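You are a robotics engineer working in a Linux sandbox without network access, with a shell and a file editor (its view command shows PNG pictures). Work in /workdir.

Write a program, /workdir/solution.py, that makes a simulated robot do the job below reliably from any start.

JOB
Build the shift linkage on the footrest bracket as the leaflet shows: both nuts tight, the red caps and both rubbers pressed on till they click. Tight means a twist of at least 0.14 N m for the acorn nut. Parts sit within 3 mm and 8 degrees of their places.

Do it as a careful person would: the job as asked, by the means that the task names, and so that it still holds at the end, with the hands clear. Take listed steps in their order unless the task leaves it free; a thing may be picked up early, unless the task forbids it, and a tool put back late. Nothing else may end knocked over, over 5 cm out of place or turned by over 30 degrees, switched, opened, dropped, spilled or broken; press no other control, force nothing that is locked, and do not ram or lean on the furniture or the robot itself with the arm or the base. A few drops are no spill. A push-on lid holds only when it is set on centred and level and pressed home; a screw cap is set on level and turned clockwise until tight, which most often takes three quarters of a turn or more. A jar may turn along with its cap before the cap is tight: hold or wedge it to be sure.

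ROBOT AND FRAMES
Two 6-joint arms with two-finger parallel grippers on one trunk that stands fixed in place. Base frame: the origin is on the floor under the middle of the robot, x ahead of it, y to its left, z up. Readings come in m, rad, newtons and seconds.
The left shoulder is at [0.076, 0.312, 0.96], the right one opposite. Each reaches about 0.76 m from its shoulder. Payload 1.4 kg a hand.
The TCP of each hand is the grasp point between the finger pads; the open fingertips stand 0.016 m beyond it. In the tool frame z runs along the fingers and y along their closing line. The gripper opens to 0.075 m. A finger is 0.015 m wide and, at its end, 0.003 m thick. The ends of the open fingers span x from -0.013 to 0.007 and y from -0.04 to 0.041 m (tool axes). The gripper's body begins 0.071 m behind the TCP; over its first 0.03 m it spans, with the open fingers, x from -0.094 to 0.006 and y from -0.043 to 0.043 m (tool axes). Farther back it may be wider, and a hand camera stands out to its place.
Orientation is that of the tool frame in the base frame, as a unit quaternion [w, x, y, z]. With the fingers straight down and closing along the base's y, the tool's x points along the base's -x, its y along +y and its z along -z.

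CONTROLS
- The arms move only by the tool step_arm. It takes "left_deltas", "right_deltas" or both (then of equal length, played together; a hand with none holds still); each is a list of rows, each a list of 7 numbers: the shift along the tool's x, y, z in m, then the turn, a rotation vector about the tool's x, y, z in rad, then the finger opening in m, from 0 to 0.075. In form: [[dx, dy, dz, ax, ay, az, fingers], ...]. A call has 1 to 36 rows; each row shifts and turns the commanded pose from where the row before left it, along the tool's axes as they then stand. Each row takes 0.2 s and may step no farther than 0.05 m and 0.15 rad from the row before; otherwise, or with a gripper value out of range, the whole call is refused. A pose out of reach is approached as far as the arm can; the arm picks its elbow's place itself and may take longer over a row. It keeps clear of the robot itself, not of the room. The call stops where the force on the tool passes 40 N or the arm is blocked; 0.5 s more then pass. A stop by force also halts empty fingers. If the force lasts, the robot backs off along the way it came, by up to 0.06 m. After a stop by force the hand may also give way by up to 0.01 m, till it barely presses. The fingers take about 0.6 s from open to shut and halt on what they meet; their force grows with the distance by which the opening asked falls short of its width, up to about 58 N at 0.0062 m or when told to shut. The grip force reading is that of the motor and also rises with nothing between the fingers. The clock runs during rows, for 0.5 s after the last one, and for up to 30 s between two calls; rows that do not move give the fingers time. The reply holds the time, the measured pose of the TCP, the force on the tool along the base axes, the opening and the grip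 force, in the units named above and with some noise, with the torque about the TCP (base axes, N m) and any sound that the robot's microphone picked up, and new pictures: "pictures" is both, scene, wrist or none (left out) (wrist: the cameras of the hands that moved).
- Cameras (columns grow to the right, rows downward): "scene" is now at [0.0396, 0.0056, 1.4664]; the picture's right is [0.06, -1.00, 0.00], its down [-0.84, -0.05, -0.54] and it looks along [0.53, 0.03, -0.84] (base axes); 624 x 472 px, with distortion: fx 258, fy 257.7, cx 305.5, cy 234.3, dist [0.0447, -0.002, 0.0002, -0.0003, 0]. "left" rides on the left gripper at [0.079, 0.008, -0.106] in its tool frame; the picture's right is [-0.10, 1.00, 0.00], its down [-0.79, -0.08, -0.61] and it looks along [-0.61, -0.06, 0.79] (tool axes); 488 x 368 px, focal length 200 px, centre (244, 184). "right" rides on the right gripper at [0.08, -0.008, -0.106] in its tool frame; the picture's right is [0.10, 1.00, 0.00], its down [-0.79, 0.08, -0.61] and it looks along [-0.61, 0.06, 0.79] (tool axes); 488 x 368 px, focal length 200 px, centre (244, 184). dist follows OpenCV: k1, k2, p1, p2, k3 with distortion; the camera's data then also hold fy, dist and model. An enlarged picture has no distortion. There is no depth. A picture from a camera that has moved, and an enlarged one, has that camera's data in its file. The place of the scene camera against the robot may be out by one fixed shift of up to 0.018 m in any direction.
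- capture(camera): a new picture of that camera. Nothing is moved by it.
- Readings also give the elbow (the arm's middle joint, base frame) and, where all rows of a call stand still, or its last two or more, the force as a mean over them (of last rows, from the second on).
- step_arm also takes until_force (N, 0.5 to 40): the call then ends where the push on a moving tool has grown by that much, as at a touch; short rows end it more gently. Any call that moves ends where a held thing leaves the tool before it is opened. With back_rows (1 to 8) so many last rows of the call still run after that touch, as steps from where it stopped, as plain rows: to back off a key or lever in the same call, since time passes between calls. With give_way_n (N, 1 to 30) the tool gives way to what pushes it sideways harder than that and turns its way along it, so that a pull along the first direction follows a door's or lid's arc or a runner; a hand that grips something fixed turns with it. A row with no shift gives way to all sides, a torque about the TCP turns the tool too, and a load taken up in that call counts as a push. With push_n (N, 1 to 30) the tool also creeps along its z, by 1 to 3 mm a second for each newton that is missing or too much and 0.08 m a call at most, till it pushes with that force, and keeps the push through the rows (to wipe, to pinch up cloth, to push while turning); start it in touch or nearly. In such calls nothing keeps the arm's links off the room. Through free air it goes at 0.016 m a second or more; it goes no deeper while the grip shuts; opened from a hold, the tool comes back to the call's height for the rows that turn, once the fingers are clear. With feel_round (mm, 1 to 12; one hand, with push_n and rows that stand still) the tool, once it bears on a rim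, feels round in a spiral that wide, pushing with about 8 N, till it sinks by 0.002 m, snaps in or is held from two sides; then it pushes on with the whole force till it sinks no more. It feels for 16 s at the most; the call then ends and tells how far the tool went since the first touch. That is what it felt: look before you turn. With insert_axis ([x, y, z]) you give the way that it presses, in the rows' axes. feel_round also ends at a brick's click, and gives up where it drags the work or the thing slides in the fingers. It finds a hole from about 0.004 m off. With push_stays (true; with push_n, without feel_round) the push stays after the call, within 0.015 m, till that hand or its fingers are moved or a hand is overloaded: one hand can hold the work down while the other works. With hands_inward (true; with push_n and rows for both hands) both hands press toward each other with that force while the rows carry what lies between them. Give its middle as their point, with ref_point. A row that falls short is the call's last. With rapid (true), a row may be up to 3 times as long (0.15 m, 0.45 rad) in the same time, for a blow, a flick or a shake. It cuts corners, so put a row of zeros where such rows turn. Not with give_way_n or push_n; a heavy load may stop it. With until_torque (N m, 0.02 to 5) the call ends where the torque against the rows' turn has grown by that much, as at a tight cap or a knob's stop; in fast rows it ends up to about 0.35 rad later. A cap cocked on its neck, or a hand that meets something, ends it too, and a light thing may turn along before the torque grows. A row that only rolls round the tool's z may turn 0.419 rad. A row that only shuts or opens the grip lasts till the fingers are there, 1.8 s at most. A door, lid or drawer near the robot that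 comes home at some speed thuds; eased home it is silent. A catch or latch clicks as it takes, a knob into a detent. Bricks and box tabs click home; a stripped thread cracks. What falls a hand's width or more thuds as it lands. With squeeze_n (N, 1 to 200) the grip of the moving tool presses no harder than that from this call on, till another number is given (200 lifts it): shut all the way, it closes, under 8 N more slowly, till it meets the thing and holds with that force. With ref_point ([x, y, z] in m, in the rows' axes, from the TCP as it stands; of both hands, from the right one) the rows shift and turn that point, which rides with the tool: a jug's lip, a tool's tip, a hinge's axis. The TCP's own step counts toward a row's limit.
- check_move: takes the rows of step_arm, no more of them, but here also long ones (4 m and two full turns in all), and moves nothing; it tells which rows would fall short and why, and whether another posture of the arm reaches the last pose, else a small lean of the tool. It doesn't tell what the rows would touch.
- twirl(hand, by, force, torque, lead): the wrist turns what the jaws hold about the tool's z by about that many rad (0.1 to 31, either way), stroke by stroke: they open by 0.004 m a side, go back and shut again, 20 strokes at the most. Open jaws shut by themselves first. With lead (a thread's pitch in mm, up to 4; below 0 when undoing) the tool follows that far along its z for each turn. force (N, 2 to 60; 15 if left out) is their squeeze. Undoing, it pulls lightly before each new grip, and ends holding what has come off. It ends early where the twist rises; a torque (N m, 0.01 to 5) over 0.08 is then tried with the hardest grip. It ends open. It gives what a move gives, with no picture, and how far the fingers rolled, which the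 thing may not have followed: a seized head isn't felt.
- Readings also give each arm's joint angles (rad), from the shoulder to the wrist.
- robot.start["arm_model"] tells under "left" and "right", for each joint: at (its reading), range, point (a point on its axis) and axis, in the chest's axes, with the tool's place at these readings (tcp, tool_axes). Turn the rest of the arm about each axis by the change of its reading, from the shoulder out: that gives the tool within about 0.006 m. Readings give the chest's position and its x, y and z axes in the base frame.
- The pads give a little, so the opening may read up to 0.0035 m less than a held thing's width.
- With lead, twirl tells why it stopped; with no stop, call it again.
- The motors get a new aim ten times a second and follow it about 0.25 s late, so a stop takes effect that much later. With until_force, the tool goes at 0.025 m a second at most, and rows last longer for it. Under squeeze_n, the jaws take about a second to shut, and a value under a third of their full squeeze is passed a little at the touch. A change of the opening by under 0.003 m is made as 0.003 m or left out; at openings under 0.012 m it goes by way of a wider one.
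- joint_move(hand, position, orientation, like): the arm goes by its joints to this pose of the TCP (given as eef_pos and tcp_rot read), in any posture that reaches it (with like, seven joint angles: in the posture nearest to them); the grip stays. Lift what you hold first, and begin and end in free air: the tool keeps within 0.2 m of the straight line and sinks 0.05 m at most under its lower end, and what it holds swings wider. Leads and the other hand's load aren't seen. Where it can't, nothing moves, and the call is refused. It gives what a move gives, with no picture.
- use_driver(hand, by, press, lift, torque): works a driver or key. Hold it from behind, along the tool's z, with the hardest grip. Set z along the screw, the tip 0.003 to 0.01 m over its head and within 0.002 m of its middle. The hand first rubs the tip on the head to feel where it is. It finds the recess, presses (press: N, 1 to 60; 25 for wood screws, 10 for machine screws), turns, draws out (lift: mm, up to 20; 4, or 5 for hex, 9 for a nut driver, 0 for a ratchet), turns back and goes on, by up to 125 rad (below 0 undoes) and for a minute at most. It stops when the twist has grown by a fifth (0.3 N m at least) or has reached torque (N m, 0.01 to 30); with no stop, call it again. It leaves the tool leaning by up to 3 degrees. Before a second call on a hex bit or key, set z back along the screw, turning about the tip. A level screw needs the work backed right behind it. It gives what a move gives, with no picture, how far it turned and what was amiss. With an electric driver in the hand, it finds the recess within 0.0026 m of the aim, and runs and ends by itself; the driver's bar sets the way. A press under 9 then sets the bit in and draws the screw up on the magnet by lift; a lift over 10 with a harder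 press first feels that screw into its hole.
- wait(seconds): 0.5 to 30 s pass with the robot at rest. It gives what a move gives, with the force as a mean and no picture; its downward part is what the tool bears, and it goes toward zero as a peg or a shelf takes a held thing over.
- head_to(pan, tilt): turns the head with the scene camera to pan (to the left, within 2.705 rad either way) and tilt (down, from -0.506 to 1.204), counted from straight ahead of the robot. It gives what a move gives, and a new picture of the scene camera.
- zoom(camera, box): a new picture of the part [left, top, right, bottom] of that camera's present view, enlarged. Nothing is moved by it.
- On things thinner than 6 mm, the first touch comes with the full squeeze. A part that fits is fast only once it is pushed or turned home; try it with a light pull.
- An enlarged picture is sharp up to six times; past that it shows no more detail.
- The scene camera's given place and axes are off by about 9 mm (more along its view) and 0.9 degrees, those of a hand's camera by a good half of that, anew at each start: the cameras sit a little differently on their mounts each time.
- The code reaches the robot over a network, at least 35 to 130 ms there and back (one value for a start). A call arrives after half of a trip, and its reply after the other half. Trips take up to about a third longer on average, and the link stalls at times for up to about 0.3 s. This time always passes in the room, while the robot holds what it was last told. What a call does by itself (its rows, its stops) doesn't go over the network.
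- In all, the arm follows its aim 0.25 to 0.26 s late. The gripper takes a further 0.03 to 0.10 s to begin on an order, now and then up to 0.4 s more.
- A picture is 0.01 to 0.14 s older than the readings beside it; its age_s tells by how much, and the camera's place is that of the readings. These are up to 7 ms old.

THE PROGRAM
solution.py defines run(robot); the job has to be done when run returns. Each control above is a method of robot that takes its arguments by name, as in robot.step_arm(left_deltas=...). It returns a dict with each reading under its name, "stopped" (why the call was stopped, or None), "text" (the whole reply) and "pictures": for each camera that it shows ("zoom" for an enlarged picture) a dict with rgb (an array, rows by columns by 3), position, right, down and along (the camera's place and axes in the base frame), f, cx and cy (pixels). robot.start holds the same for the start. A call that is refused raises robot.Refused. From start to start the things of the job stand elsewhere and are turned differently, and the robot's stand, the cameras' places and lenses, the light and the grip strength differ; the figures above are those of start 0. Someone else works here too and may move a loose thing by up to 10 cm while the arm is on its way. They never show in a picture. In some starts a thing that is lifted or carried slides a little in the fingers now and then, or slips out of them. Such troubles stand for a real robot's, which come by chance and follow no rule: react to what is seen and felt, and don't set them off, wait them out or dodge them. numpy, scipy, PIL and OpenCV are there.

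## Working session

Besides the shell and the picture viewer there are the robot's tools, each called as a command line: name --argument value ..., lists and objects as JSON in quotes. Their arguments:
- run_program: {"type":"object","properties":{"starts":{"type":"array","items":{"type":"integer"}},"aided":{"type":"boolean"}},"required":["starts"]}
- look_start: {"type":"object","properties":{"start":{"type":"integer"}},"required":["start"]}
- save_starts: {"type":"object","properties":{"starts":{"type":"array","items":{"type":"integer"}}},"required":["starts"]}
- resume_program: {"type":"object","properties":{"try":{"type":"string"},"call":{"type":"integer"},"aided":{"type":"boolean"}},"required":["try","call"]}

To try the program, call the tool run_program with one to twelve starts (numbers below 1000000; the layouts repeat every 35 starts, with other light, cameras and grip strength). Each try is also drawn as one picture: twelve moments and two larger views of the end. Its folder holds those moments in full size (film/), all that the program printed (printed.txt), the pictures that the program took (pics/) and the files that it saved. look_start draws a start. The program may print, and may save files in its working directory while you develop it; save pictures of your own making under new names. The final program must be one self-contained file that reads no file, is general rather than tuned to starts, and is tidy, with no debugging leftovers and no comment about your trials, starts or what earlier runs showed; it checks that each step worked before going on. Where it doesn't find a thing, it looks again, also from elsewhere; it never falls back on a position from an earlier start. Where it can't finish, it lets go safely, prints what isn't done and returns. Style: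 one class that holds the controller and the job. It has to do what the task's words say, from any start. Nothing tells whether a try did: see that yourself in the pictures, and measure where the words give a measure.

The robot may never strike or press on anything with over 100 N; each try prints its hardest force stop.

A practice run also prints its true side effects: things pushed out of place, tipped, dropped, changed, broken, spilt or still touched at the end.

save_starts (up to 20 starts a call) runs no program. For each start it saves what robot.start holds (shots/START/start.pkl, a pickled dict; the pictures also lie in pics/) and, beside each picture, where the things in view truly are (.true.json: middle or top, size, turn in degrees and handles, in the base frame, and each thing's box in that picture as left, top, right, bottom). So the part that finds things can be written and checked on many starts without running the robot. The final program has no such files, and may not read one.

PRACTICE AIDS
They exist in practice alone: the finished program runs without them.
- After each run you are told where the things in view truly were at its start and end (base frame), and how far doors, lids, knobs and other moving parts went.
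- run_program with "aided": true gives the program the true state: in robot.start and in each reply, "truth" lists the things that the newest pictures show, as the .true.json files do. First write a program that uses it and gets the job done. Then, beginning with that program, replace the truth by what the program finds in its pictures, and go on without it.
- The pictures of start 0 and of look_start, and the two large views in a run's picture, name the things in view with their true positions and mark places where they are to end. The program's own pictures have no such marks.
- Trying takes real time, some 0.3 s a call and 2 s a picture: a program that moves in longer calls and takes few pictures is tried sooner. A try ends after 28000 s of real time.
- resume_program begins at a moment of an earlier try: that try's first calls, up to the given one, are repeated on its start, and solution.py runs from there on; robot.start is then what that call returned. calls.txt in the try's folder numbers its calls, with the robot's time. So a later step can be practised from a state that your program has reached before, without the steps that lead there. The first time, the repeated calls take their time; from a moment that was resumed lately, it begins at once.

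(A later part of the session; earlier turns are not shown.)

```bash
cd /workdir; sed -n 331,620p src/i_ctrl.py; cat dev/hooks.py dev/r1.py dev/build.py dev/sub.py
```

```text
    def holder(self, arm, part, goal, free=False):
        """The tool pose that brings a part which rides with the tool to a goal."""
        return aligned(true_pose(arm) @ part.pose, goal, free) @ inv(part.pose)

    def height_over(self, arm, part, goal):
        return (true_pose(arm) @ part.pose)[2, 3] - goal[2, 3]

    def let_go(self, arm, rise):
        self.relax(arm)
        self.open_hand(arm, arm.held.width + 9)
        self.back_off(arm, rise)

    def set_down(self, arm, goal, way):
        part, free = arm.held, KINDS[arm.held.kind].symmetry == ROUND
        self.travel(arm, raised(goal, 30) @ inv(part.grip))
        self.look(arm)
        for height, tolerance in ((10, (3, 3, 0.015)), (0, (3, 0.8, 0.012))):
            self.guide(arm, lambda: self.holder(arm, part, raised(goal, height), free), tolerance)
        self.loose.append(make_part(part.kind, goal, way))
        self.loose[-1].trust = part.trust
        self.let_go(arm, 45)
        self.update_maps()

    def line_up(self, arm, part, seat, height, free=False):
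        self.guide(arm, lambda: self.holder(arm, part, raised(seat(), height), free), (1, 1.5, 0.01))

    def feed(self, arm, part, seat, bottom, free, stride, forces):
        """Lowers a part toward a height over its seat, in line with it; False if it is held up.

        Where it is held up, the push grows in steps of forces[0] to forces[1].
        """
        height, force = self.height_over(arm, part, seat()), 0
        while height > bottom and force < forces[1] and not self.clicks:
            drop, push = (0, forces[0]) if force > 2 else (np.clip(height - bottom + 1, 2, stride), 0)
            error = gap(true_pose(arm), self.holder(arm, part, raised(seat(), height), free)) * GAINS
            self.move(arm, nudged(raised(true_pose(arm), -drop), error), 3, push, part.pose[:3, 3])
            self.look(arm)
            before, height = height, self.height_over(arm, part, seat())
            force = max(0, force + push + SPRING * (drop - before + height))
        return height <= bottom or self.clicks > 0

    def tap_on(self, arm, seat, height, enter, free):
        """Lines the held part up over a stud's top and lets it enter.

        Where it meets the top instead, it is lifted and aimed nearer to or farther from the camera.
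        """
        part = arm.held
        for shift, force in TAPS:
            T = true_pose(arm)
            sight = apply(T, part.pose[:3, 3]) - apply(T, arm.mount[:3, 3])
            part.pose, part.doubt = pose(shift * unit(sight * [1, 1, 0]) @ T[:3, :3]) @ part.pose, None
            self.line_up(arm, part, seat, height + 3.5, free)
            if enter(force):
                return
            self.relax(arm)
            self.move(arm, self.holder(arm, part, raised(seat(), height + 6), free))
            part.doubt = HELD_DOUBT
            self.look(arm)
        part.trust = -0.5
        raise RuntimeError(f"the {part.kind} does not go on")

    def swing(self, arm, axis, angle, **options):
        """Sets the fingers, then turns the tool about an upright axis through a point."""
        angles = np.r_[0, np.linspace(0, angle, int(abs(angle) / 0.12) + 2)]
        spins = pose(axis) @ turn(EZ, angles) @ pose(-axis)
        return self.follow(arm, joints_for(arm, spins @ true_pose(arm)), **options)

    def twist(self, arm):
        """The wrist's torque against a clockwise turn."""
        return -self.reading(arm, "torque") @ self.read_pose(arm)[:3, 2]

    def catch_thread(self, arm, step, force):
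        """Turns the nut by one stroke under a push; True if it then stands a light pull."""
        seat = self.seat(step)
        self.feed(arm, arm.held, lambda: seat, 0, True, 2.5, (1, force))
        if self.height_over(arm, arm.held, seat) > step.entry - 0.3:
            return False
        self.swing(arm, seat[:3, 3], -STROKE)
        self.relax(arm)
        before = self.height_over(arm, arm.held, seat)
        self.move(arm, true_pose(arm), push=-6, point=arm.held.pose[:3, 3])
        caught = self.height_over(arm, arm.held, seat) < before + 3
        if caught:
            self.relax(arm)
        else:
            arm.strain = np.zeros(6)
            self.swing(arm, seat[:3, 3], STROKE)
        return caught

    def tighten(self, arm, axis, idle):
        """Turns on by small steps; True once the nut has twice borne well over the twist that is asked for."""
        firm = 0
        for _ in range(10):
            self.swing(arm, axis, -0.03, squeeze_n=45)
            self.stand(arm, 2)
            firm += self.twist(arm) - idle > 1.5 * TIGHT
            if firm == 2:
                return True
        return False

    def screw_down(self, arm, seat):
        """Turns the held nut, which has caught its thread, down stroke by stroke; True once it is tight."""
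        nut, axis = arm.held, seat[:3, 3]
        height, idle = THREAD_START, []
        start = pose(axis) @ turn(EZ, STROKE) @ pose(-axis) @ self.holder(arm, nut, seat, free=True)
        for count in range(60):
            turned = gap(true_pose(arm), start)[5]
            height = max(0, height - PITCH * turned / 2 / np.pi)
            arm.held, arm.opening, arm.strain = None, nut.width + 11, np.zeros(6)
            self.swing(arm, axis, turned)
            if count % 4 == 0:
                self.look(arm)
            self.settle(arm, raised(start, height), (1.8, 1.5, 0.03))
            arm.held = nut
            if not self.swing(arm, axis, -STROKE, until_torque=TIGHT, squeeze_n=20):
                idle.append(self.twist(arm))
            elif self.tighten(arm, axis, np.median(idle or [0.05])):
                arm.strain = np.zeros(6)
                return True
        return False

    def hook_on(self, arm, step, flip):
        """Lowers the rod aslant onto the lever's pin, draws the lever round by it and finds the other pin."""
        def seat(first, rise):
            pins = [np.r_[apply(self.built[name].pose, [-CRANK, 0, 0])[:2], 42] for name in ("lever", "shift arm")]
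            return rod_pose(pins[first], pins[1 - first], rise) @ turn(EZ, flip + first * np.pi)

        for aim in (lambda: seat(0, 6), lambda: seat(1, -6)):
            self.tap_on(arm, aim, step.entry - 0.5,
                        lambda force: self.feed(arm, arm.held, aim, step.entry - 3.5, False, 2.5, (1, force + 2)), False)
        self.feed(arm, arm.held, lambda: seat(1, 0), 1, False, 4, (2, 10))
        return seat(1, 0)

    def press_home(self, step):
        """Presses a part that stands on its stud with the shut fingertips until it clicks."""
        part = self.built[step.name]
        seat, length = self.seat(step), part.shape.points[:, 2].max()
        height = part.pose[2, 3] - seat[2, 3]
        self.update_maps(without=part)
        arm, T = plan_press(self.arms, self.maps, apply(seat, length * EZ), height + 20)
        self.update_maps()
        arm.opening = 0
        self.travel(arm, raised(T, height + 20))
        self.look(arm)
        under = Record(pose=inv(T) @ seat)
        self.line_up(arm, under, lambda: self.seat(step), height + 5, True)
        self.feed(arm, under, lambda: self.seat(step), -8, True, 5, (4, 36))
        part.fast = self.clicks > 0
        height = 0 if part.fast else self.height_over(arm, under, self.seat(step))
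        part.pose = raised(aligned(part.pose, self.seat(step), True), max(height, 0))
        if height < -4.5:
            del self.built[step.name]
        self.update_maps()
        self.relax(arm)
        self.go_toward(arm, raised(true_pose(arm), 30))
        if not part.fast:
            raise RuntimeError("it has not clicked")
        self.look(arm)

    def seat(self, step):
        return (self.built[step.on].pose if step.on else EYE) @ step.seat

    def slide_on(self, arm, step, seat, free):
        """Lets the held part enter its stud, then the close fit lower down, and pushes it toward its seat."""
        part = arm.held
        for height in sorted({step.entry, step.snug}, reverse=True):
            more = 8 * (height < step.entry)
            self.tap_on(arm, seat, height,
                        lambda force: self.feed(arm, part, seat, height - 3, free, 2.5, (1 + more / 4, force + more)), free)
        self.feed(arm, part, seat, step.short + 1, free, 7, (3, 12 if step.kind in PUSH_FITS else 32))

    def place(self, step, plan):
        arm, part, free = plan.arm, plan.arm.held, step.turns == ROUND
        flip = heading(inv(self.seat(step)) @ plan.goal)
        flip -= wrap(flip, 2 * np.pi / step.turns)

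        def seat():
            return self.seat(step) @ turn(EZ, flip)

        self.travel(arm, raised(plan.goal, step.rise) @ inv(part.pose))
        if step.kind == "rod" or step.on == "lever":
            self.built["lever"].astray = spread(0, (0, 0, 0.1))
        if step.kind == "cap":
            self.built[step.on].doubt = SWIVEL_DOUBT
        self.look(arm)
        self.clicks, fast = 0, True
        if step.kind == "rod":
            self.leave(arm, step, self.hook_on(arm, step, flip), fast)
            return
        if step.kind == "nut":
            self.tap_on(arm, seat, step.entry, lambda force: self.catch_thread(arm, step, force), free)
            fast = self.screw_down(arm, seat())
        else:
            self.slide_on(arm, step, seat, free)
            fast = step.kind not in PUSH_FITS or self.clicks > 0
        self.leave(arm, step, aligned(true_pose(arm) @ part.pose, seat(), free), fast)

    def leave(self, arm, step, seat, fast):
        """Lets go of a part that is on its stud, and looks whether it has stayed there."""
        height = 0 if fast else max(0, self.height_over(arm, arm.held, seat))
        part = self.built[step.name] = make_part(step.kind, raised(seat, height))
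        part.fast = fast
        self.update_maps()
        self.let_go(arm, 40)
        if step.name == "pivot nut":
            lever = self.built["lever"]
            lever.pose, lever.doubt = STEPS[1].seat @ turn(EZ, heading(lever.pose)), SWIVEL_DOUBT
        part.doubt = LOOSE_LEVER_DOUBT if step.kind == "lever" else None
        part.astray = spread((0.3, 0.3, 0.7 if fast else 3), (0.03, 0.03, 0.05))
        self.look(arm)
        if step.kind != "lever":
            part.pose = raised(aligned(part.pose, seat, True), 0 if fast else max(0, part.pose[2, 3] - seat[2, 3]))
        if part.score < 0.2 and step.kind not in PUSH_FITS:
            del self.built[step.name]
            raise RuntimeError("it is not on its stud")
        self.update_maps()

    def transfer(self, step):
        """Takes a loose part to its seat, or to a place from where a new grip gets it there."""
        parts, seat = self.find(step.kind), self.seat(step)
        if not parts:
            raise RuntimeError(f"no {step.kind} is in sight")
        part = min(parts, key=lambda part: np.linalg.norm(part.pose[:2, 3] - seat[:2, 3]))
        self.update_maps(without=part)
        plan = plan_step(self.arms, self.maps, part, step, seat)
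        arm = plan.arm
        try:
            self.pick(part, plan)
            if plan.way is None:
                self.place(step, plan)
            else:
                self.set_down(arm, plan.goal, plan.way)
        except RuntimeError as trouble:
            if not arm.held:
                raise
            print(f"{step.name}: {trouble}")
            shun(part.way, inv(arm.held.grip))
            self.set_down(arm, plan.pick @ arm.held.grip, part.way)

    def done(self, step):
        return step.name in self.built and self.built[step.name].fast

    def carry_out(self, step):
        for _ in range(TRIES):
            try:
                self.clear_hands()
                if step.name not in self.built:
                    self.transfer(step)
                elif step.kind in PUSH_FITS:
                    self.press_home(step)
            except RuntimeError as trouble:
                print(f"{step.name}: {trouble}")
            if self.done(step):
                return
        raise RuntimeError(f"the {step.name} is given up")

    def clear_hands(self):
        """Lowers what a hand still holds till it bears on something, lets go and parks both arms."""
        for arm in self.arms:
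            if arm.held:
                lowest = apply(true_pose(arm) @ arm.held.pose, arm.held.shape.points)[:, 2].min()
                self.go_toward(arm, raised(true_pose(arm), -max(lowest, 1)), until_force=12)
                self.let_go(arm, 40)
            self.park(arm)

    def prepare(self):
        self.find_station()
        self.survey()
        for arm in self.arms:
            self.calibrate(arm)

    def build(self):
        self.prepare()
        for step in STEPS:
            self.carry_out(step)

    def work(self):
        for stage in (self.build, self.clear_hands):
            try:
                stage()
            except RuntimeError as trouble:
                print(trouble)
        missing = [step.name for step in STEPS if not self.done(step)]
        print("Not done: " + ", ".join(missing) if missing else "The shift linkage is built.")


def run(robot):
    Fitter(robot).work()
import pickle,json,time,traceback,base64,zlib,copy as _copy
np.set_printoptions(suppress=True,precision=2,linewidth=220)
U=np.array([1,1,1,DEG,DEG,DEG])
def fmt(v):return '['+' '.join(f'{x:.1f}' for x in np.ravel(v))+']'
LAST=[];_match=match
def match(views,carrier,doubt,mount,targets,screens=(),*a,**k):
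    r=_match(views,carrier,doubt,mount,targets,screens,*a,**k)
    if targets[0].shape is STATION:LAST[:]=views,targets,r[0],screens
    return r
class Dev(Fitter):
    n=0;tag='';S=None
    def __init__(s,robot,state=None):
        s.looks=[];s.lines=[];s.things={};s.checks={};s.heads=[]
        if state is None:Fitter.__init__(s,robot)
        else:
            s.__dict__.update(pickle.loads(zlib.decompress(base64.b64decode(state))));s.robot=robot;s.clicks=0
            for p in [*s.loose,*s.built.values(),*[a.held for a in s.arms if a.held]]:
                p.shape=KINDS[p.kind].shape;p.astray=None;p.trust=getattr(p,'trust',0.);p.doubt=getattr(p,'doubt',{'lever':LOOSE_LEVER_DOUBT,'arm':SWIVEL_DOUBT}.get(p.kind))
                if p.way is not None:p.way=min(KINDS[p.kind].rests,key=lambda w:abs(w.pose-p.way.pose).sum())
            s.take_in(robot.start);s.update_maps()
    def note(s,*a):s.lines.append(f'{s.n:4d} '+' '.join(map(str,a)))
    def say(s,*a):s.note(*a);print(s.n,*a)
    def checkpoint(s,name):
        d={k:v for k,v in s.__dict__.items() if k not in('robot','looks','lines','checks','maps','seen','heads','call','truth')}
        d['readings']={k:v for k,v in s.readings.items() if k not in('pictures','text','arm_model','truth')}
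        big=[s.clutter,s.things,*[x for K in KINDS.values() for x in(K.shape,*K.rests)],*[a.chain for a in s.arms]]
        s.checks[str(name)]=(s.n,_copy.deepcopy(d,{id(b):b for b in big}))
        if isinstance(name,str):s.note('CHECKPOINT',name)
    def call(s,name,**kw):
        s.n+=1;r=Fitter.call(s,name,**kw)
        if name not in('zoom','capture'):
            h=kw.get('hand') or('left' if 'left_deltas' in kw else 'right');rows=np.array(kw.get(h+'_deltas',[[0]*7]));a=s.arms[h=='right']
            extra=[l for l in r['text'].split('\n') if not l.startswith(('time_s','left_','right_','chest','head pan','left joints','right joints','truth'))]
            s.note(name[:4],h[0],len(rows),'cmd',fmt(true_pose(a)[:3,:3]@rows[:,:3].sum(0)*1000),'at',fmt(true_pose(a)[:3,3]),'F',fmt(s.reading(a,'ft_force')),'T',s.reading(a,'torque'),'w',f"{s.reading(a,'width')*1000:.1f}/{s.reading(a,'grip_force'):.0f}",{k:v for k,v in kw.items() if 'deltas' not in k} or '',str(r['stopped'] or '')[:200],' '.join(extra)[:300])
        if r.get('truth'):
            s.truth=r['truth']
        return r
    def head_views(s):
        s.things={};call=s.call
        def spy(name,**kw):
            r=call(name,**kw)
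            for t in r.get('truth') or []:s.things[t['name'],round(t['centre'][0],3),round(t['centre'][1],3)]=t
            return r
        s.call=spy
        try:V=Fitter.head_views(s)
        finally:del s.call
        if s.S is None and s.things:s.S=station_of({'truth':list(s.things.values())})
        s.heads.append(dict(n=s.n,views=[pack(v) for v in V],head=s.head,S=s.S,things=list(s.things.values()),built={k:(p.kind,p.pose) for k,p in s.built.items()}))
        return V
    def look(s,arm,part=None,close=True):
        T0=true_pose(arm);sc=Fitter.look(s,arm,part,close);V,tg,T,scr=LAST
        names=['station']+[p.kind for p in [*s.built.values(),*filter(None,[arm.held,part])]]
        s.looks.append(dict(n=s.n,hand=arm.hand,views=[pack(v) for v in V],T=T,mount=arm.mount,width=1000*s.reading(arm,'width'),targets=[(k,t.pose,t.riding,t.score) for k,t in zip(names,tg)],loose=bool(part)))
        o=f'    look sc {sc:.2f}/{tg[0].count} d {fmt(gap(T0,T)/U)} aim {aim_depth(arm):.1f}'
        if s.built:o+=' built '+' '.join(f'{p.score:.2f}' for p in s.built.values())
        if 'lever' in s.built:o+=f" lv {heading(s.built['lever'].pose)/DEG:.1f}"
        if part:o+=f' {part.kind} {part.score:.2f} at {fmt(part.pose[:3,3])} {heading(part.pose)/DEG:.1f}'
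        if arm.held:P=true_pose(arm)@arm.held.pose;o+=f' held {arm.held.score:.2f} slid {fmt(gap(arm.held.grip,arm.held.pose)/U)} at {fmt(P[:3,3])} tilt {fmt(P[:2,2]/DEG)} yaw {heading(P)/DEG:.1f}'
        s.note(o+s.truly(arm));s.checkpoint(s.n);return sc
    def truly(s,arm):
        if not arm.held or s.S is None:return ''
        P=(true_pose(arm)@arm.held.pose)[:3,3];c=[t for t in getattr(s,'truth',[]) if NAMES.get(t['name'])==arm.held.kind]
        if not c:return ''
        t=min(c,key=lambda t:np.linalg.norm(np.array(t['centre'])*1000-s.S-P))
        return f" TRUE {fmt(np.array(t['centre'])*1000-s.S)} t{t['tilt']} y{t['yaw']+90}"
    def pick(s,part,plan):
        s.note('PICK',part.kind,plan.arm.hand,'cost',round(plan.cost,2),'relay' if plan.way else 'direct','from',fmt(part.pose[:3,3]),'z',fmt(plan.pick[:3,2]*10),'x',fmt(plan.pick[:3,0]*10),'place z',fmt(plan.place[:3,2]*10),'x',fmt(plan.place[:3,0]*10),'open',plan.opening)
        return Fitter.pick(s,part,plan)
    def place(s,step,plan):
        s.note('PLACE',step.name);Fitter.place(s,step,plan);b=s.built[step.name];s.note('BUILT',step.name,f'{b.score:.2f}',fmt(gap(s.seat(step),b.pose)/U),b.fast)
    def press_home(s,step):
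        s.checkpoint('press '+step.name);s.note('PRESS',step.name);Fitter.press_home(s,step)
    def tap_on(s,arm,seat,height,enter,free):
        def spy(force):
            r=enter(force);s.note('TAP',force,r);return r
        return Fitter.tap_on(s,arm,seat,height,spy,free)
    def carry_out(s,step):
        if step.name in s.built and s.built[step.name].fast:return
        s.checkpoint(step.name);s.note('STEP',step.name,f'cpu {time.process_time():.0f} sim {s.readings["time_s"]:.0f}');Fitter.carry_out(s,step);s.finish()
    def prepare(s):
        if s.head is None:Fitter.prepare(s)
    def survey(s):
        s.checkpoint(f'survey{s.n}');Fitter.survey(s);o=[]
        T=truth_parts(list(s.things.values()),s.S) if s.things else []
        for p in s.loose:
            m=p.shape.points.mean(0);e=min([np.linalg.norm(apply(t.pose,m)-apply(p.pose,m)) for t in T if t.kind==p.kind],default=0)
            o.append(f'{p.kind[:3]} {p.merit:.2f}'+(f' t{p.trust:.2f}' if p.way.lying else '')+(f'({e:.0f}mm)' if e>3 else ''))
        s.note('SURVEY',*o)
        if s.things:s.note('TRUTH',*[f"{NAMES[t['name']][:3]}{fmt(np.array(t['centre'])*1000-s.S)}t{t['tilt']:.0f}" for t in s.things.values() if t['name'] in NAMES and (abs(t['centre'][0]*1000-s.S[0])<75 and abs(t['centre'][1]*1000-s.S[1])<140 or t['tilt']>3 and 'rubber' not in t['name'])])
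    def finish(s):
        open('log.txt','w').write('\n'.join(s.lines)+'\n');pickle.dump(s.looks,open('looks.pkl','wb'));pickle.dump(s.checks,open('checks.pkl','wb'));pickle.dump(s.heads,open('heads.pkl','wb'))
def pack(v):return dict(jpg=cv2.imencode('.jpg',v.rgb,[cv2.IMWRITE_JPEG_QUALITY,96,cv2.IMWRITE_JPEG_SAMPLING_FACTOR,cv2.IMWRITE_JPEG_SAMPLING_FACTOR_444])[1],f=v.f,centre=v.centre)
def station_of(r):
    for t in r['truth']:
        if t['name']=='washer rest':return np.array(t['centre'])*1000-[-75,255,7]
_print=print
def run(robot):
    global print
    d=Dev(robot,STATE);t0=time.time()
    def print(*a):d.note('SAID',*a);_print(d.n,*a)
    try:d.work()
    except Exception:print(traceback.format_exc()[-600:])
    finally:d.checkpoint('end');d.finish();_print(f'{time.time()-t0:.0f}s real {time.process_time():.0f}s cpu')
import sys,glob,pickle,base64,zlib
s=''.join(open(f).read() for f in sorted(glob.glob('/workdir/src/*.py')))
if len(sys.argv)>1:
    s+='\n\n'+open('/workdir/dev/hooks.py').read()+open('/workdir/dev/truth.py').read()
    st=None
    if len(sys.argv)>3:
        n,b=pickle.load(open(glob.glob(f'/workdir/runs/{sys.argv[2]}*/checks.pkl')[0],'rb'))[sys.argv[3]];b=b if isinstance(b,bytes) else pickle.dumps(b);st=base64.b64encode(zlib.compress(b)).decode();print('call',n)
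    s+=f'STATE={st!r}\n'+open(f'/workdir/dev/{sys.argv[1]}.py').read()
    if 'def run(' not in open(f'/workdir/dev/{sys.argv[1]}.py').read():s+=open('/workdir/dev/x0.py').read()
open('/workdir/solution.py','w').write(s)
def sub(f,a,b):
    f=f if '/' in f else [x for x in __import__('glob').glob('/workdir/src/'+f+'*')][0]
    s=open(f).read();assert s.count(a)==1,(f,a,s.count(a));open(f,'w').write(s.replace(a,b))
```

```bash
cd /workdir; cp -r src tmp/src_042; cat dev/r1.py; cat dev/lk.py dev/lz.py dev/st.py; grep -n "STEP\|SAID\|BUILT\|TAP\|PICK" runs/042_start8/log.txt | cut -c1-200 | tail -50
```

```text
_print=print
def run(robot):
    global print
    d=Dev(robot,STATE);t0=time.time()
    def print(*a):d.note('SAID',*a);_print(d.n,*a)
    try:d.work()
    except Exception:print(traceback.format_exc()[-600:])
    finally:d.checkpoint('end');d.finish();_print(f'{time.time()-t0:.0f}s real {time.process_time():.0f}s cpu')
# lk.py RUN a b : compact trace: one line per look with the moves before it
import sys,re,glob
run,a,b=sys.argv[1],int(sys.argv[2]),int(sys.argv[3]);mv=[];F=at=''
def c(s):return s.replace('-0.0','0').replace('0.0','0') if 0 else ' '.join('0' if abs(float(x))<.05 else x for x in s.split())
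for l in open(sorted(glob.glob(f'/workdir/runs/{run}*/log.txt'))[0]):
    m=re.match(r' *(\d+) +(.*)',l)
    if not m or not a<=int(m[1])<=b or 'CHECKP' in l:continue
    n,l=m[1],m[2]
    if m:=re.match(r'step . \d+ cmd \[(.*?)\] at \[(.*?)\] F \[(.*?)\] T \[.*?\] w (\S+)(.*)',l):
        mv.append(f'{float(m[1].split()[2]):.0f}'+(m[5].strip() and ' '+m[5].strip()[:70]));F=' '.join(f'{float(x):.0f}' for x in m[3].split())+' w'+m[4];at=m[2]
    elif l.startswith('look'):
        o=f"{n} dz {','.join(mv)} F {F} sc{l[8:12]}";mv=[]
        if m:=re.search(r'held (\S+) slid \[(.*?)\] at \[(.*?)\] tilt \[(.*?)\] yaw (\S+)( TRUE .*)?',l):o+=f" h{m[1]} [{c(m[3])}] t[{c(m[4])}] y{m[5]}"+(f" sl[{c(m[2])}]" if 's' in sys.argv[4:] else '')+(m[6] or '').replace('.0','').replace('TRUE','T')
        else:o+=f' tcp[{at}]'+re.sub(r'.*?\]','',l,count=1)
        print(o)
    else:print(n,l[:170])
# lz.py RUN a b : very compact trace of a placing: held x,y,z and Fz per look; | marks a lift
import sys,re,glob
run,a,b=sys.argv[1],int(sys.argv[2]),int(sys.argv[3]);o=[];up=0;F=0
for l in open(sorted(glob.glob(f'/workdir/runs/{run}*/log.txt'))[0]):
    m=re.match(r' *(\d+) +(.*)',l)
    if not m or not a<=int(m[1])<=b:continue
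    n,l=m[1],m[2]
    if m:=re.match(r'step . \d+ cmd \[(.*?)\] at \[(.*?)\] F \[(.*?)\]',l):up+=max(0,float(m[1].split()[2]));F=float(m[3].split()[2])
    elif m:=re.search(r'held (\S+) slid \[(.*?)\] at \[(.*?)\]',l):
        x,y,z=m[3].split();o.append((f'\n{n}| ' if up>5 else '')+f'({x},{y}) {z}/{F:.0f}');up=0
print(' '.join(o))
# st.py RUN : per step: calls, taps, held-part bias near the seat (est - true; along-sight, across, z)
exec(open('/workdir/dev/common.py').read());src('c_parts');import re
def arr(s):return np.array(s.split(),float)
for d in sorted(glob.glob(f'/workdir/runs/{sys.argv[1]}*/log.txt')):
    print(d.split('/')[-2]);rows=[];cur=None
    for l in open(d):
        n=int(l.split()[0]) if l.split()[0].isdigit() else 0
        if m:=re.search(r'PICK (.*?) (left|right) cost (\S+) (\w+) from \[(.*?)\].*place z \[(.*?)\] x \[(.*?)\]',l):
            cur=dict(kind=m[1],hand=m[2][0],n=n,how=m[4],src=arr(m[5]),z=arr(m[6])/10,x=arr(m[7])/10,e=[],taps=0,said='',end=n,place=0);rows.append(cur)
        if not cur:continue
        if 'PLACE' in l:cur['place']=n
        if 'TAP' in l:cur['taps']+=1
        if 'SAID' in l and not cur['said'] and 'built' not in l:cur['said']=l.split('SAID')[1].strip()[:50]
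        if 'BUILT' in l or 'SAID' in l and cur['end']==cur['n']:cur['end']=n
        if m:=re.search(r'held \S+ slid \[(.*?)\] at \[(.*?)\] tilt \[(.*?)\] yaw (\S+) TRUE \[(.*?)\]',l):
            P=arr(m[2]);K=KINDS[cur['kind']].shape.points;t=arr(m[3])*DEG;T=pose(P,rot([-t[1],t[0],0])@rot([0,0,float(m[4])*DEG]))
            if cur['place'] and abs(P[1])<130 and P[2]<112:cur['e'].append(apply(T,(K.max(0)+K.min(0))/2)-arr(m[5]))
    for r in rows:
        o=''
        if r['e']:
            e=np.mean(r['e'][:6],0);s=unit((106*r['z']-79.5*r['x'])*[1,1,0]);o=f"far {e@s:4.1f} side {np.cross(s,e)[2]:4.1f} z {e[2]:4.1f}"
        print(f" {r['n']:4d} {r['kind'][:6]:6s} {r['hand']} {r['how'][0]} from {r['src'][0]:4.0f},{r['src'][1]:4.0f} pick {r['place']-r['n'] if r['place'] else 0:3d} place {r['end']-r['place'] if r['place'] else 0:3d} taps {r['taps']} {o} {r['said']}")
135: 186 STEP washer cpu 49 sim 184
140: 195 PICK washer left cost 0.0 direct from [-74.9 255.7 13.9] z [-0.0 -0.0 -10.0] x [-10.0 -0.0 0.0] place z [-0.0 -0.0 -10.0] x [5.0 8.7 -0.0] open 42.6
176: 245 TAP 4 True
183: 253 BUILT washer 0.85 [0.0 0.0 0.0 0.0 -0.0 -119.8] True
185: 253 STEP shift arm cpu 60 sim 236
190: 262 PICK arm right cost 0.0 relay from [-97.7 -223.2 -0.4] z [-0.0 -0.0 -10.0] x [-9.7 -2.4 0.0] place z [0.0 0.0 -10.0] x [-5.0 -8.7 -0.0] open 46.7
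223: 310 PICK arm right cost 0.12 direct from [-84.3 -272.8 -0.0] z [1.8 -2.9 -9.4] x [-4.9 8.0 -3.4] place z [2.6 2.2 -9.4] x [-7.2 -6.0 -3.4] open 46.7
269: 372 TAP 4 True
287: 395 TAP 4 True
296: 406 BUILT shift arm 0.63 [0.0 0.0 0.0 0.0 -0.0 -0.6] True
298: 406 STEP pivot nut cpu 87 sim 353
303: 415 PICK nut left cost 0.14 direct from [-14.7 190.5 0.1] z [1.7 -0.0 -9.8] x [-9.8 0.2 -1.7] place z [0.9 -1.5 -9.8] x [-4.9 8.5 -1.7] open 34
353: 482 TAP 4 True
524: 663 BUILT pivot nut 0.87 [0.0 0.0 0.0 -0.0 -0.0 -92.2] True
526: 663 STEP shaft nut cpu 115 sim 747
531: 672 PICK nut right cost 0.48 direct from [26.4 -275.3 0.1] z [3.0 1.7 -9.4] x [-8.2 -4.6 -3.4] place z [1.7 3.0 -9.4] x [-4.7 -8.1 -3.4] open 34
567: 723 TAP 4 False
596: 762 TAP 7 True
745: 920 BUILT shaft nut 0.59 [0.0 0.0 0.0 0.0 -0.0 -7.6] True
747: 920 STEP rod cpu 146 sim 1122
752: 929 PICK rod left cost 1.73 direct from [119.9 -10.4 16.2] z [4.9 -1.7 -8.5] x [0.8 9.9 -1.5] place z [4.9 -1.8 -8.5] x [1.0 9.8 -1.5] open 21.2
814:1008 TAP 4 True
832:1031 TAP 4 True
839:1039 BUILT rod 0.50 [-0.6 0.0 0.0 0.0 -0.0 0.2] True
841:1039 STEP lever's cap cpu 163 sim 1210
846:1048 PICK cap left cost 0.27 direct from [126.0 170.6 -0.3] z [5.0 0.0 -8.7] x [-8.7 0.0 -5.0] place z [5.0 -0.6 -8.7] x [-8.6 1.1 -5.0] open 29.9
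891:1106 TAP 4 True
904:1123 BUILT lever's cap 0.90 [0.0 0.1 2.0 0.0 0.0 1.4] False
933:1157 STEP shift arm's cap cpu 184 sim 1313
938:1166 PICK cap right cost 0.0 direct from [-71.2 -347.7 -4.0] z [0.0 -0.0 -10.0] x [0.0 -10.0 0.0] place z [-0.0 0.0 -10.0] x [7.0 -7.1 -0.0] open 29.9
975:1215 TAP 4 True
992:1238 BUILT shift arm's cap 0.92 [-0.0 -0.1 0.0 -0.0 0.0 45.1] True
994:1238 STEP peg rubber cpu 199 sim 1371
999:1247 PICK peg rubber right cost 1.23 direct from [-24.7 -397.4 13.0] z [0.8 -2.5 -9.7] x [-9.5 -3.0 -0.0] place z [10.0 0.0 -0.0] x [-0.0 0.0 -10.0] open 48
1057:1323 TAP 4 True
1070:1342 SAID peg rubber: the robot refused: row 1 steps farther than a row can; nothing moved
1075:1347 SAID peg rubber: the peg rubber has slipped out of the fingers
1134:1428 SAID peg rubber: it has not clicked
1149:1475 PICK peg rubber left cost 3.16 relay from [90.3 23.4 16.2] z [2.8 -1.2 -9.5] x [-1.5 9.7 -1.7] place z [-0.3 1.7 -9.8] x [1.7 -9.7 -1.7] open 41
1152:1480 SAID peg rubber: the peg rubber lies the other way round
1157:1489 PICK peg rubber left cost 2.51 relay from [74.3 102.8 16.6] z [3.0 -2.9 -9.1] x [-0.8 9.4 -3.3] place z [1.7 3.0 -9.4] x [-4.7 -8.1 -3.4] open 41
1191:1540 PICK peg rubber left cost 0.03 direct from [-41.5 154.0 16.3] z [-0.9 -1.5 -9.8] x [-5.4 -8.3 1.7] place z [4.9 -8.5 -1.7] x [-0.9 1.5 -9.8] open 48
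1231:1596 TAP 4 True
1252:1625 BUILT peg rubber 0.49 [0.0 0.0 10.3 0.0 0.0 -73.6] False
1282:1661 STEP toe rubber cpu 296 sim 1763
1287:1670 PICK toe rubber right cost 0.05 relay from [5.6 -218.2 10.3] z [1.7 0.1 -9.8] x [-9.8 -0.5 -1.7] place z [0.3 -1.7 -9.8] x [-1.7 9.7 -1.7] open 36
1316:1714 PICK toe rubber right cost 0.38 direct from [-87.8 -252.1 10.5] z [-0.6 3.4 -9.4] x [-1.5 9.3 3.4] place z [-0.6 9.4 -3.4] x [0.2 -3.4 -9.4] open 36
1355:1767 TAP 4 True
1368:1784 BUILT toe rubber 0.48 [-0.5 -0.8 7.8 0.0 -0.0 102.8] False
1405:1831 SAID The shift linkage is built.
```

```bash
cd /workdir; python3 dev/lk.py 042_start8 960 1045 s | cut -c1-260; grep -n "TRUTH" runs/042_start8/log.txt | tail -3 | cut -c1-400; cat dev/show.py
```

```text
961 dz  F  sc0.77 tcp[] aim 5.0 built 0.00 0.86 0.00 0.10 0.00 0.00 lv -7.4 rod 0.61 at [120.6 -10.2 15.8] -0.8
969 dz -1,-1,-1,-1,-1,-1 F -2 1 2 w21.0/0 sc0.79 tcp[114.7 -42.8 30.3] aim 10.5 built 0.00 0.83 0.00 0.14 0.00 0.00 lv -7.3 rod 0.62 at [120.6 -9.7 15.7] -0.7
972 dz 0 {'squeeze_n': 45} F 1 -1 3 w6.0/44 sc0.78 tcp[115.1 -43.1 28.3] aim 8.4 built 0.00 0.85 0.00 0.09 0.00 0.00 lv -7.5 rod 0.47 at [126.3 -7.2 15.8] 1.6
975 dz 25 F 2 -1 -0 w6.0/44 sc0.80 h0.72 [108.9 -1.9 14.6] t[2.5 -0.4] y-2.0 sl[-0.5 -0.7 -0.2 -0.1 -1.4 0.8] T [108 -4 22] t3 y-1
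975 PLACE rod
978 dz 62 F 0 -0 1 w6.0/45 sc0.81 h0.70 [-47.7 -29.0 88.1] t[0.2 0.7] y-0.5 sl[-0.5 -0.6 -1.3 -0.1 -0.9 1.0] T [-48 -31 94] t0 y1
985 dz -23,0,2,2,3 F 0 -2 -2 w6.0/45 sc0.88 h0.70 [-50.9 -24.8 64.3] t[0.4 2.1] y-0.5 sl[-0.5 -0.6 -1.3 -0.1 -0.9 1.0] T [-51 -27 70] t2 y1
990 dz 0,0,0 F -0 -1 -1 w6.0/45 sc0.86 h0.69 [-49.7 -25.1 64.8] t[0 2.5] y-0.3 sl[-0.5 -0.6 -1.3 -0.1 -0.9 1.0] T [-50 -27 71] t2 y1
993 dz -3 F 0 -1 -1 w6.0/45 sc0.87 h0.68 [-50.8 -24.2 62.8] t[0 2.5] y-0.3 sl[-0.5 -0.6 -1.3 -0.1 -0.9 1.0] T [-51 -26 69] t2 y1
996 dz -3 F 0 -0 0 w6.0/44 sc0.87 h0.65 [-48.8 -24.9 63.6] t[-0.5 2.8] y-0.0 sl[-0.5 -0.6 -1.3 -0.1 -0.9 1.0] T [-49 -27 69] t2 y1
999 dz -3 F -0 0 1 w6.0/45 sc0.87 h0.67 [-49.4 -24.7 62.3] t[-0.2 2.8] y-0.1 sl[-0.5 -0.6 -1.3 -0.1 -0.9 1.0] T [-50 -27 68] t2 y1
1002 dz -5 F -0 2 1 w6.0/45 sc0.84 h0.66 [-50.9 -23.9 58.9] t[0.2 2.4] y0.0 sl[-0.5 -0.6 -1.3 -0.1 -0.9 1.0] T [-51 -25 65] t2 y1
1005 dz -2 F -1 1 1 w6.0/44 sc0.87 h0.66 [-50.5 -22.8 58.0] t[0.2 2.0] y-0.0 sl[-0.5 -0.6 -1.3 -0.1 -0.9 1.0] T [-51 -25 64] t1 y1
1008 dz -5 F 1 -2 1 w6.0/45 sc0.87 h0.57 [-50.5 -22.6 57.6] t[0.2 2.1] y-0.1 sl[-0.5 -0.6 -1.3 -0.1 -0.9 1.0] T [-51 -24 64] t1 y1
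1008 TAP 4 True
1016 dz 0,3,2,1,-0,1 F -1 1 -1 w6.0/44 sc0.85 h0.67 [-49.1 -29.1 57.4] t[0.1 2.5] y-0.1 sl[-0.5 -0.6 -1.3 -0.1 -0.9 1.0] T [-50 -31 64] t1 y2
1019 dz -3 F 0 -0 1 w6.0/44 sc0.85 h0.67 [-49.1 -29.1 57.3] t[0 2.5] y-0.1 sl[-0.5 -0.6 -1.3 -0.1 -0.9 1.0] T [-50 -31 64] t1 y2
1022 dz -3 F -1 0 1 w6.0/45 sc0.86 h0.66 [-49.3 -29.2 56.7] t[0 2.4] y0.0 sl[-0.5 -0.6 -1.3 -0.1 -0.9 1.0] T [-50 -31 63] t1 y2
1025 dz -5 F -2 1 2 w6.0/45 sc0.85 h0.58 [-50.4 -28.2 55.2] t[-0.1 2.3] y-0.0 sl[-0.5 -0.6 -1.3 -0.1 -0.9 1.0] T [-51 -30 62] t0 y2
1028 dz -5 F 1 0 2 w6.0/44 sc0.82 h0.64 [-50.6 -28.1 54.3] t[0.1 2.0] y-0.3 sl[-0.5 -0.6 -1.3 -0.1 -0.9 1.0] T [-51 -30 61] t1 y2
1031 dz -5 F 0 1 2 w6.0/45 sc0.77 h0.54 [-52.1 -27.4 51.1] t[0.6 1.9] y-0.3 sl[-0.5 -0.6 -1.3 -0.1 -0.9 1.0] T [-53 -30 59] t2 y3
1031 TAP 4 True
1034 dz -5 F -1 2 1 w5.7/44 sc0.79 h0.54 [-53.8 -27.6 41.6] t[1.4 1.8] y0.4 sl[-0.5 -0.6 -1.3 -0.1 -0.9 1.0] T [-56 -30 51] t4 y5
1039 dz 5,0,35 F 1 -0 -1 w15.9/0 sc0.69 tcp[-76.0 -64.4 87.8] aim -4.6 built 0.00 0.69 0.00 0.61 0.00 0.62 0.50 lv -7.0
1039 BUILT rod 0.50 [-0.6 0.0 0.0 0.0 -0.0 0.2] True
1039 STEP lever's cap cpu 163 sim 1210
1190:1540 TRUTH lev[9.0 27.0 54.0]t1 was[-4.0 40.0 43.0]t0 arm[-23.0 -100.0 42.0]t0 rod[-55.0 -30.0 46.0]t0 nut[-4.0 40.0 54.0]t0 nut[-4.0 -100.0 54.0]t0 cap[-48.0 48.0 58.0]t1 cap[-50.0 -100.0 57.0]t0
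1286:1670 TRUTH lev[9.0 27.0 54.0]t1 was[-4.0 40.0 43.0]t0 arm[-23.0 -100.0 42.0]t0 rod[-55.0 -30.0 46.0]t0 nut[-4.0 40.0 54.0]t0 nut[-4.0 -100.0 54.0]t0 cap[-48.0 48.0 58.0]t1 cap[-50.0 -100.0 57.0]t0 peg[21.0 100.0 70.0]t0
1315:1714 TRUTH lev[9.0 27.0 54.0]t1 was[-4.0 40.0 43.0]t0 arm[-23.0 -100.0 42.0]t0 rod[-55.0 -30.0 46.0]t0 nut[-4.0 40.0 54.0]t0 nut[-4.0 -100.0 54.0]t0 cap[-48.0 48.0 58.0]t1 cap[-50.0 -100.0 57.0]t0 peg[21.0 100.0 70.0]t0
exec(open('/workdir/dev/common.py').read());src('c_parts')
def unpack(d):
    rgb=cv2.imdecode(d['jpg'],1);return make_view(dict(rgb=rgb,f=d['f'],cx=d['centre'][0]+.5,cy=d['centre'][1]+.5,position=[0,0,0],right=EX,down=EY,along=EZ))
def shape_of(k):return STATION if k=='station' else KINDS[k].shape
def overlay(l,vi,scale=1.25,dots=True):
    v=unpack(l['views'][vi]);M=l['mount'];C=moved(hand_screens(l['width']),inv(M))
    P=[(shape_of(k),inv(M if r else l['T']@M)@T,r) for k,T,r,_ in l['targets']]
    it=[(outline(v,s,T,C+[(a,b,.15) for a,b,_ in P if b is not T],spacing=6)[1],(255,0,255) if r else(0,255,0) if s is STATION else(0,255,255)) for s,T,r in P]
    im=draw(v,it if dots else [],scale);cv2.putText(im,str(l['n']),(4,16),0,.6,(255,255,0),2);return im
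if __name__=='__main__':
    L=pickle.load(open(f'/workdir/runs/{sys.argv[1]}/looks.pkl','rb'));ims=[]
    for a in sys.argv[2:]:
        n=int(a.strip('wr'));l=min(L,key=lambda l:abs(l['n']-n));ims.append(overlay(l,0 if 'w' in a else -1,1.25 if len(sys.argv)>6 else 1.6,'r' not in a))
    save('a.png',tile(ims,3 if len(ims)>4 else min(2,len(ims))))
```

```bash
cd /workdir; OMP_NUM_THREADS=1 python3 dev/st.py 042 | grep -v "place   0 taps 0  $" | cut -c1-150 | awk '/start/||/rod|peg|toe/'
```

```text
042_start10
  810 rod    l d from  120, -10 pick  31 place  65 taps 2 far -0.3 side -0.3 z  1.7 
 1155 peg ru r d from  105,-312 pick   0 place   0 taps 0  peg rubber: the peg rubber is not where it was see
 1171 peg ru r d from  125,-253 pick  24 place  60 taps 1 far  0.8 side -1.0 z -0.0 
 1342 toe ru r d from  -96,-291 pick  20 place  55 taps 1 far  0.1 side  0.4 z  0.0 
042_start11
  939 rod    l d from  120, -11 pick  24 place  67 taps 2 far  1.4 side  0.3 z  0.6 
 1365 peg ru r d from  -97,-405 pick  24 place  65 taps 1 far -1.5 side -2.4 z  0.9 
 1554 toe ru r d from  -94,-255 pick  21 place  33 taps 1 far  0.8 side  0.9 z  0.5 
042_start2
 1055 rod    l d from  120, -10 pick  27 place  78 taps 2 far  0.0 side  0.0 z  0.5 
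 1455 peg ru r d from  150,-215 pick  27 place  68 taps 1 far -0.1 side  2.0 z -0.7 
 1595 toe ru r d from   52,-202 pick  30 place  49 taps 1 far  1.0 side -0.5 z  0.5 
042_start4
 1075 rod    l d from  120, -10 pick  40 place 155 taps 3 far -0.2 side  0.2 z  1.7 
042_start5
  812 rod    l d from  120, -10 pick  21 place  52 taps 2 far  0.1 side -0.3 z  1.1 
 1194 peg ru r d from  -92,-314 pick  24 place  94 taps 2 far  0.3 side -2.3 z -0.4 
 1404 toe ru r d from  -74,-288 pick  21 place 158 taps 4 far  0.1 side  1.1 z  0.2 
042_start6
042_start8
  929 rod    l d from  120, -10 pick  46 place  64 taps 2 far -1.9 side  1.2 z -1.9 
 1247 peg ru r d from  -25,-397 pick  26 place  69 taps 1 far  0.6 side -5.1 z -0.1 peg rubber: the robot refused: row 1 steps farther
 1475 peg ru l r from   90,  23 pick   0 place   0 taps 0  peg rubber: the peg rubber lies the other way roun
 1540 peg ru l d from  -42, 154 pick  20 place  65 taps 1 far -2.4 side  1.2 z  0.2 
 1714 toe ru r d from  -88,-252 pick  23 place  47 taps 1 far  0.8 side  1.1 z  0.7 
042_start9
```

```bash
cd /workdir; grep -n "STEP\|SAID\|BUILT\|TAP\|PICK" runs/042_start6/log.txt | cut -c1-220 | sed -n '/shaft nut/,$p' | head -24
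```

```text
466: 577 STEP shaft nut cpu 96 sim 683
472: 587 PICK nut right cost 0.62 direct from [-54.5 -348.8 -4.0] z [1.0 -1.4 -9.8] x [-5.5 8.2 -1.7] place z [0.9 1.5 -9.8] x [-4.9 -8.5 -1.7] open 34
513: 639 SAID shaft nut: the fingers did not shut on the nut
518: 648 PICK nut right cost 0.8 direct from [-54.7 -354.0 -4.2] z [0.6 -1.6 -9.8] x [-3.2 9.3 -1.7] place z [1.5 0.9 -9.8] x [-8.5 -4.9 -1.7] open 34
549: 689 SAID shaft nut: the right arm cannot reach that far
571: 720 PICK nut right cost 0.79 direct from [-52.5 -353.9 -2.8] z [0.6 -1.6 -9.8] x [-3.3 9.3 -1.7] place z [1.2 1.2 -9.8] x [-7.0 -7.0 -1.7] open 34
624: 790 TAP 4 False
650: 826 TAP 7 False
689: 875 TAP 5 True
821:1015 SAID shaft nut: the nut has slipped out of the fingers
826:1024 SAID shaft nut: no grip brings the nut to its place
830:1032 SAID shaft nut: no grip brings the nut to its place
834:1040 SAID shaft nut: no grip brings the nut to its place
838:1048 SAID shaft nut: no grip brings the nut to its place
842:1056 SAID shaft nut: no grip brings the nut to its place
846:1064 SAID shaft nut: no grip brings the nut to its place
850:1072 SAID shaft nut: no grip brings the nut to its place
851:1072 SAID the shaft nut is given up
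852:1072 SAID Not done: shaft nut, rod, lever's cap, shift arm's cap, peg rubber, toe rubber
```

```bash
cd /workdir; awk '$1>=500 && $1<=560' runs/042_start8/log.txt | cut -c1-200 | head -50
```

```text
 500 step l 10 cmd [1.0 -2.1 0.0] at [-4.3 41.8 72.9] F [3.2 -2.4 1.4] T [0.07 0.26 0.04] w 18.6/16 {'until_torque': 0.14, 'squeeze_n': 20}  
 501 step l 10 cmd [-2.6 1.6 0.1] at [-7.0 43.8 71.3] F [-3.5 0.9 0.6] T [-0.02 -0.02 -0.05] w 30.6/0   
 503     look sc 0.80/1209 d [-0.7 -2.4 1.0 -0.2 0.1 -0.2] aim -1.7 built 1.00 0.69 0.50 0.25 lv 0.8
 504 step l 10 cmd [1.2 -1.9 -0.0] at [-3.7 43.5 71.0] F [1.6 -0.8 1.6] T [0.   0.14 0.05] w 18.6/16 {'until_torque': 0.14, 'squeeze_n': 20}  
 505 step l 10 cmd [-4.0 0.2 0.1] at [-8.1 44.5 73.2] F [2.1 -0.1 -1.1] T [ 0.    0.01 -0.02] w 29.7/0   
 506 step l 1 cmd [1.5 -1.7 -1.5] at [-7.5 44.3 71.8] F [0.1 0.5 -0.6] T [-0.01  0.02 -0.03] w 29.7/0   
 507 step l 1 cmd [1.0 -1.6 -0.5] at [-5.0 42.7 70.4] F [-3.5 0.4 0.1] T [ 0.02 -0.03  0.  ] w 29.7/0   
 508 step l 10 cmd [-0.6 -4.6 -0.1] at [-4.6 40.9 70.4] F [-1.9 1.6 1.0] T [-0.02  0.01  0.01] w 18.6/16 {'until_torque': 0.14, 'squeeze_n': 20}  
 509 step l 10 cmd [-2.0 2.2 0.2] at [-5.8 40.5 70.5] F [-1.1 0.1 0.1] T [ 0.    0.01 -0.02] w 29.7/0   
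 510 step l 10 cmd [-1.1 -2.2 -0.1] at [-5.5 38.8 70.7] F [1.3 -0.2 1.3] T [-0.02  0.12  0.03] w 18.3/16 {'until_torque': 0.14, 'squeeze_n': 20}  
 511 step l 10 cmd [-0.2 4.0 0.2] at [-2.0 40.4 71.5] F [3.1 -1.7 0.1] T [ 0.   -0.02 -0.02] w 30.3/0   
 512 step l 1 cmd [-4.2 0.6 -0.5] at [-6.1 40.8 70.4] F [0.2 -0.1 0.2] T [ 0.06 -0.02 -0.01] w 30.3/0   
 513 step l 10 cmd [-0.6 -2.3 -0.3] at [-4.5 42.1 69.7] F [-3.2 1.3 -0.8] T [-0.01 -0.05  0.03] w 18.6/16 {'until_torque': 0.14, 'squeeze_n': 20}  
 514 step l 10 cmd [-2.6 1.2 0.2] at [-8.5 41.9 70.5] F [1.3 -0.8 0.8] T [ 0.03  0.   -0.02] w 29.7/0   
 516     look sc 0.81/1193 d [-1.2 -1.8 0.2 -0.1 0.1 -0.2] aim 0.8 built 0.00 0.72 0.42 0.29 lv 0.6
 517 step l 1 cmd [3.5 1.4 -0.2] at [-5.8 41.7 69.6] F [-5.0 1.9 0.7] T [ 0.01 -0.02 -0.07] w 29.7/0   
 518 step l 10 cmd [-0.2 -3.2 -0.1] at [-4.5 42.5 68.9] F [-4.7 1.1 -0.4] T [-0.11 -0.15  0.  ] w 18.6/16 {'until_torque': 0.14, 'squeeze_n': 20}  
 519 step l 10 cmd [-2.8 0.8 0.2] at [-4.3 42.4 70.1] F [-2.0 1.1 0.2] T [ 0.    0.01 -0.01] w 29.7/0   
 520 step l 10 cmd [-1.2 -4.4 -0.3] at [-4.4 41.4 69.6] F [-1.2 -0.8 2.6] T [-0.06 -0.1   0.03] w 18.6/16 {'until_torque': 0.14, 'squeeze_n': 20}  
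 521 step l 10 cmd [-2.4 1.9 0.2] at [-3.8 40.9 69.5] F [-3.4 2.0 -1.1] T [ 0.   -0.01  0.01] w 29.7/0   
 522 step l 1 cmd [-1.5 0.4 0.1] at [-3.5 41.8 69.6] F [-1.4 1.3 0.6] T [-0.01 -0.02 -0.03] w 29.7/0   
 523 step l 1 cmd [-1.7 -0.2 0.2] at [-4.8 42.2 70.0] F [-3.9 2.0 0.0] T [ 0.   -0.06 -0.01] w 29.7/0   
 524 step l 10 cmd [-0.8 -3.9 -0.3] at [-4.0 42.8 69.3] F [1.7 0.4 -0.2] T [ 0.03 -0.02  0.01] w 18.6/16 {'until_torque': 0.14, 'squeeze_n': 20}  
 525 step l 10 cmd [-3.4 0.7 0.2] at [-8.6 40.8 70.2] F [0.6 -0.4 0.0] T [ 0.    0.01 -0.01] w 29.7/0   
 526 step l 1 cmd [1.7 0.7 -0.4] at [-8.1 41.4 69.9] F [-0.8 0.2 0.7] T [-0.01  0.02  0.01] w 29.7/0   
 527 step l 1 cmd [1.3 0.3 -0.2] at [-5.2 40.8 68.7] F [-4.0 2.7 0.4] T [-0.01 -0.06  0.  ] w 29.7/0   
 528 step l 10 cmd [-1.3 -2.8 -0.1] at [-4.9 40.7 69.1] F [-2.2 -0.1 0.7] T [ 0.   -0.04  0.07] w 18.6/16 {'until_torque': 0.14, 'squeeze_n': 20}  
 529 step l 10 cmd [-1.7 2.3 0.2] at [-4.3 41.0 69.5] F [0.6 -0.2 0.9] T [0.04 0.02 0.  ] w 29.7/0   
 531     look sc 0.78/1206 d [-0.7 -1.6 0.2 -0.1 0.0 -0.2] aim 0.4 built 0.00 0.69 0.52 0.25 lv 1.1
 532 step l 1 cmd [-0.8 1.5 -0.2] at [-5.1 40.8 69.6] F [-0.7 0.6 -0.2] T [-0.04 -0.02  0.01] w 29.7/0   
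 533 step l 10 cmd [-1.3 -2.7 -0.2] at [-4.8 42.0 66.0] F [-4.4 0.5 -0.1] T [ 0.01 -0.05  0.04] w 18.6/16 {'until_torque': 0.14, 'squeeze_n': 20}  
 534 step l 10 cmd [-2.4 1.1 0.1] at [-7.1 40.1 69.1] F [-3.9 2.1 -1.2] T [-0.03 -0.01  0.02] w 29.7/0   
 535 step l 10 cmd [-0.0 -1.2 -0.0] at [-4.6 41.5 67.8] F [-1.7 -0.2 -0.5] T [-0.04 -0.05  0.03] w 18.6/16 {'until_torque': 0.14, 'squeeze_n': 20}  
 536 step l 10 cmd [-2.4 1.6 0.2] at [-6.6 44.1 68.0] F [-3.8 0.8 -0.1] T [-0.01 -0.03  0.  ] w 29.7/0   
 537 step l 1 cmd [0.5 -1.6 0.4] at [-6.1 42.6 69.4] F [-1.0 1.1 -0.4] T [-0.01 -0.01 -0.01] w 29.7/0   
 538 step l 10 cmd [0.7 -3.7 -0.1] at [-4.2 42.4 68.5] F [0.6 -0.2 0.4] T [0.01 0.03 0.05] w 18.6/16 {'until_torque': 0.14, 'squeeze_n': 20}  
 539 step l 10 cmd [-3.1 0.9 0.2] at [-4.9 42.1 70.4] F [-0.4 0.6 -0.1] T [-0.01  0.03  0.  ] w 29.7/0   
 540 step l 1 cmd [-0.8 -0.3 -1.2] at [-5.1 42.2 68.9] F [-1.3 -0.1 -1.1] T [ 0.01  0.   -0.02] w 29.7/0   
 541 step l 10 cmd [-0.4 -3.7 -0.2] at [-3.9 42.8 68.2] F [-0.2 -1.4 2.9] T [ 0.   -0.04  0.03] w 18.6/16 {'until_torque': 0.14, 'squeeze_n': 20}  
 542 step l 10 cmd [-3.6 0.7 0.2] at [-6.5 41.0 68.6] F [-1.1 1.3 -0.3] T [-0.01  0.02 -0.05] w 29.7/0   
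 544     look sc 0.78/1214 d [-0.5 -1.6 0.5 -0.1 0.1 -0.1] aim 0.4 built 0.83 0.66 0.52 0.27 lv 0.7
 545 step l 1 cmd [0.6 1.5 -0.5] at [-5.1 40.9 68.6] F [3.2 -1.4 0.4] T [ 0.02  0.01 -0.01] w 29.7/0   
 546 step l 10 cmd [-1.3 -2.8 -0.2] at [-4.9 41.8 67.3] F [-3.1 0.6 0.5] T [-0.01  0.01  0.01] w 18.6/16 {'until_torque': 0.14, 'squeeze_n': 20}  
 547 step l 10 cmd [-2.3 1.2 0.2] at [-5.9 42.4 68.1] F [1.9 -1.7 0.4] T [ 0.01  0.04 -0.02] w 29.7/0   
 548 step l 10 cmd [0.1 -3.8 -0.2] at [-3.8 42.7 66.7] F [3.7 -1.3 1.0] T [-0.04  0.06  0.02] w 18.6/16 {'until_torque': 0.14, 'squeeze_n': 20}  
 549 step l 10 cmd [-3.7 0.9 0.2] at [-8.0 41.3 68.1] F [-0.9 0.7 0.5] T [-0.01 -0.01 -0.06] w 29.7/0   
 550 step l 1 cmd [1.2 0.4 -0.2] at [-6.6 41.6 67.8] F [-1.4 0.4 -0.4] T [ 0.01 -0.03 -0.03] w 29.7/0   
 551 step l 10 cmd [0.5 -2.7 -0.1] at [-4.3 42.2 66.9] F [-1.3 -0.2 0.5] T [-0.06 -0.12  0.03] w 18.6/16 {'until_torque': 0.14, 'squeeze_n': 20}  
 552 step l 10 cmd [-3.0 1.1 0.2] at [-5.3 42.7 66.0] F [3.8 -1.8 -0.2] T [-0.05 -0.02 -0.02] w 29.7/0   
 553 step l 1 cmd [-0.5 -0.7 1.0] at [-6.6 43.1 67.2] F [-1.1 1.2 0.4] T [-0.01  0.03  0.  ] w 29.7/0   
```

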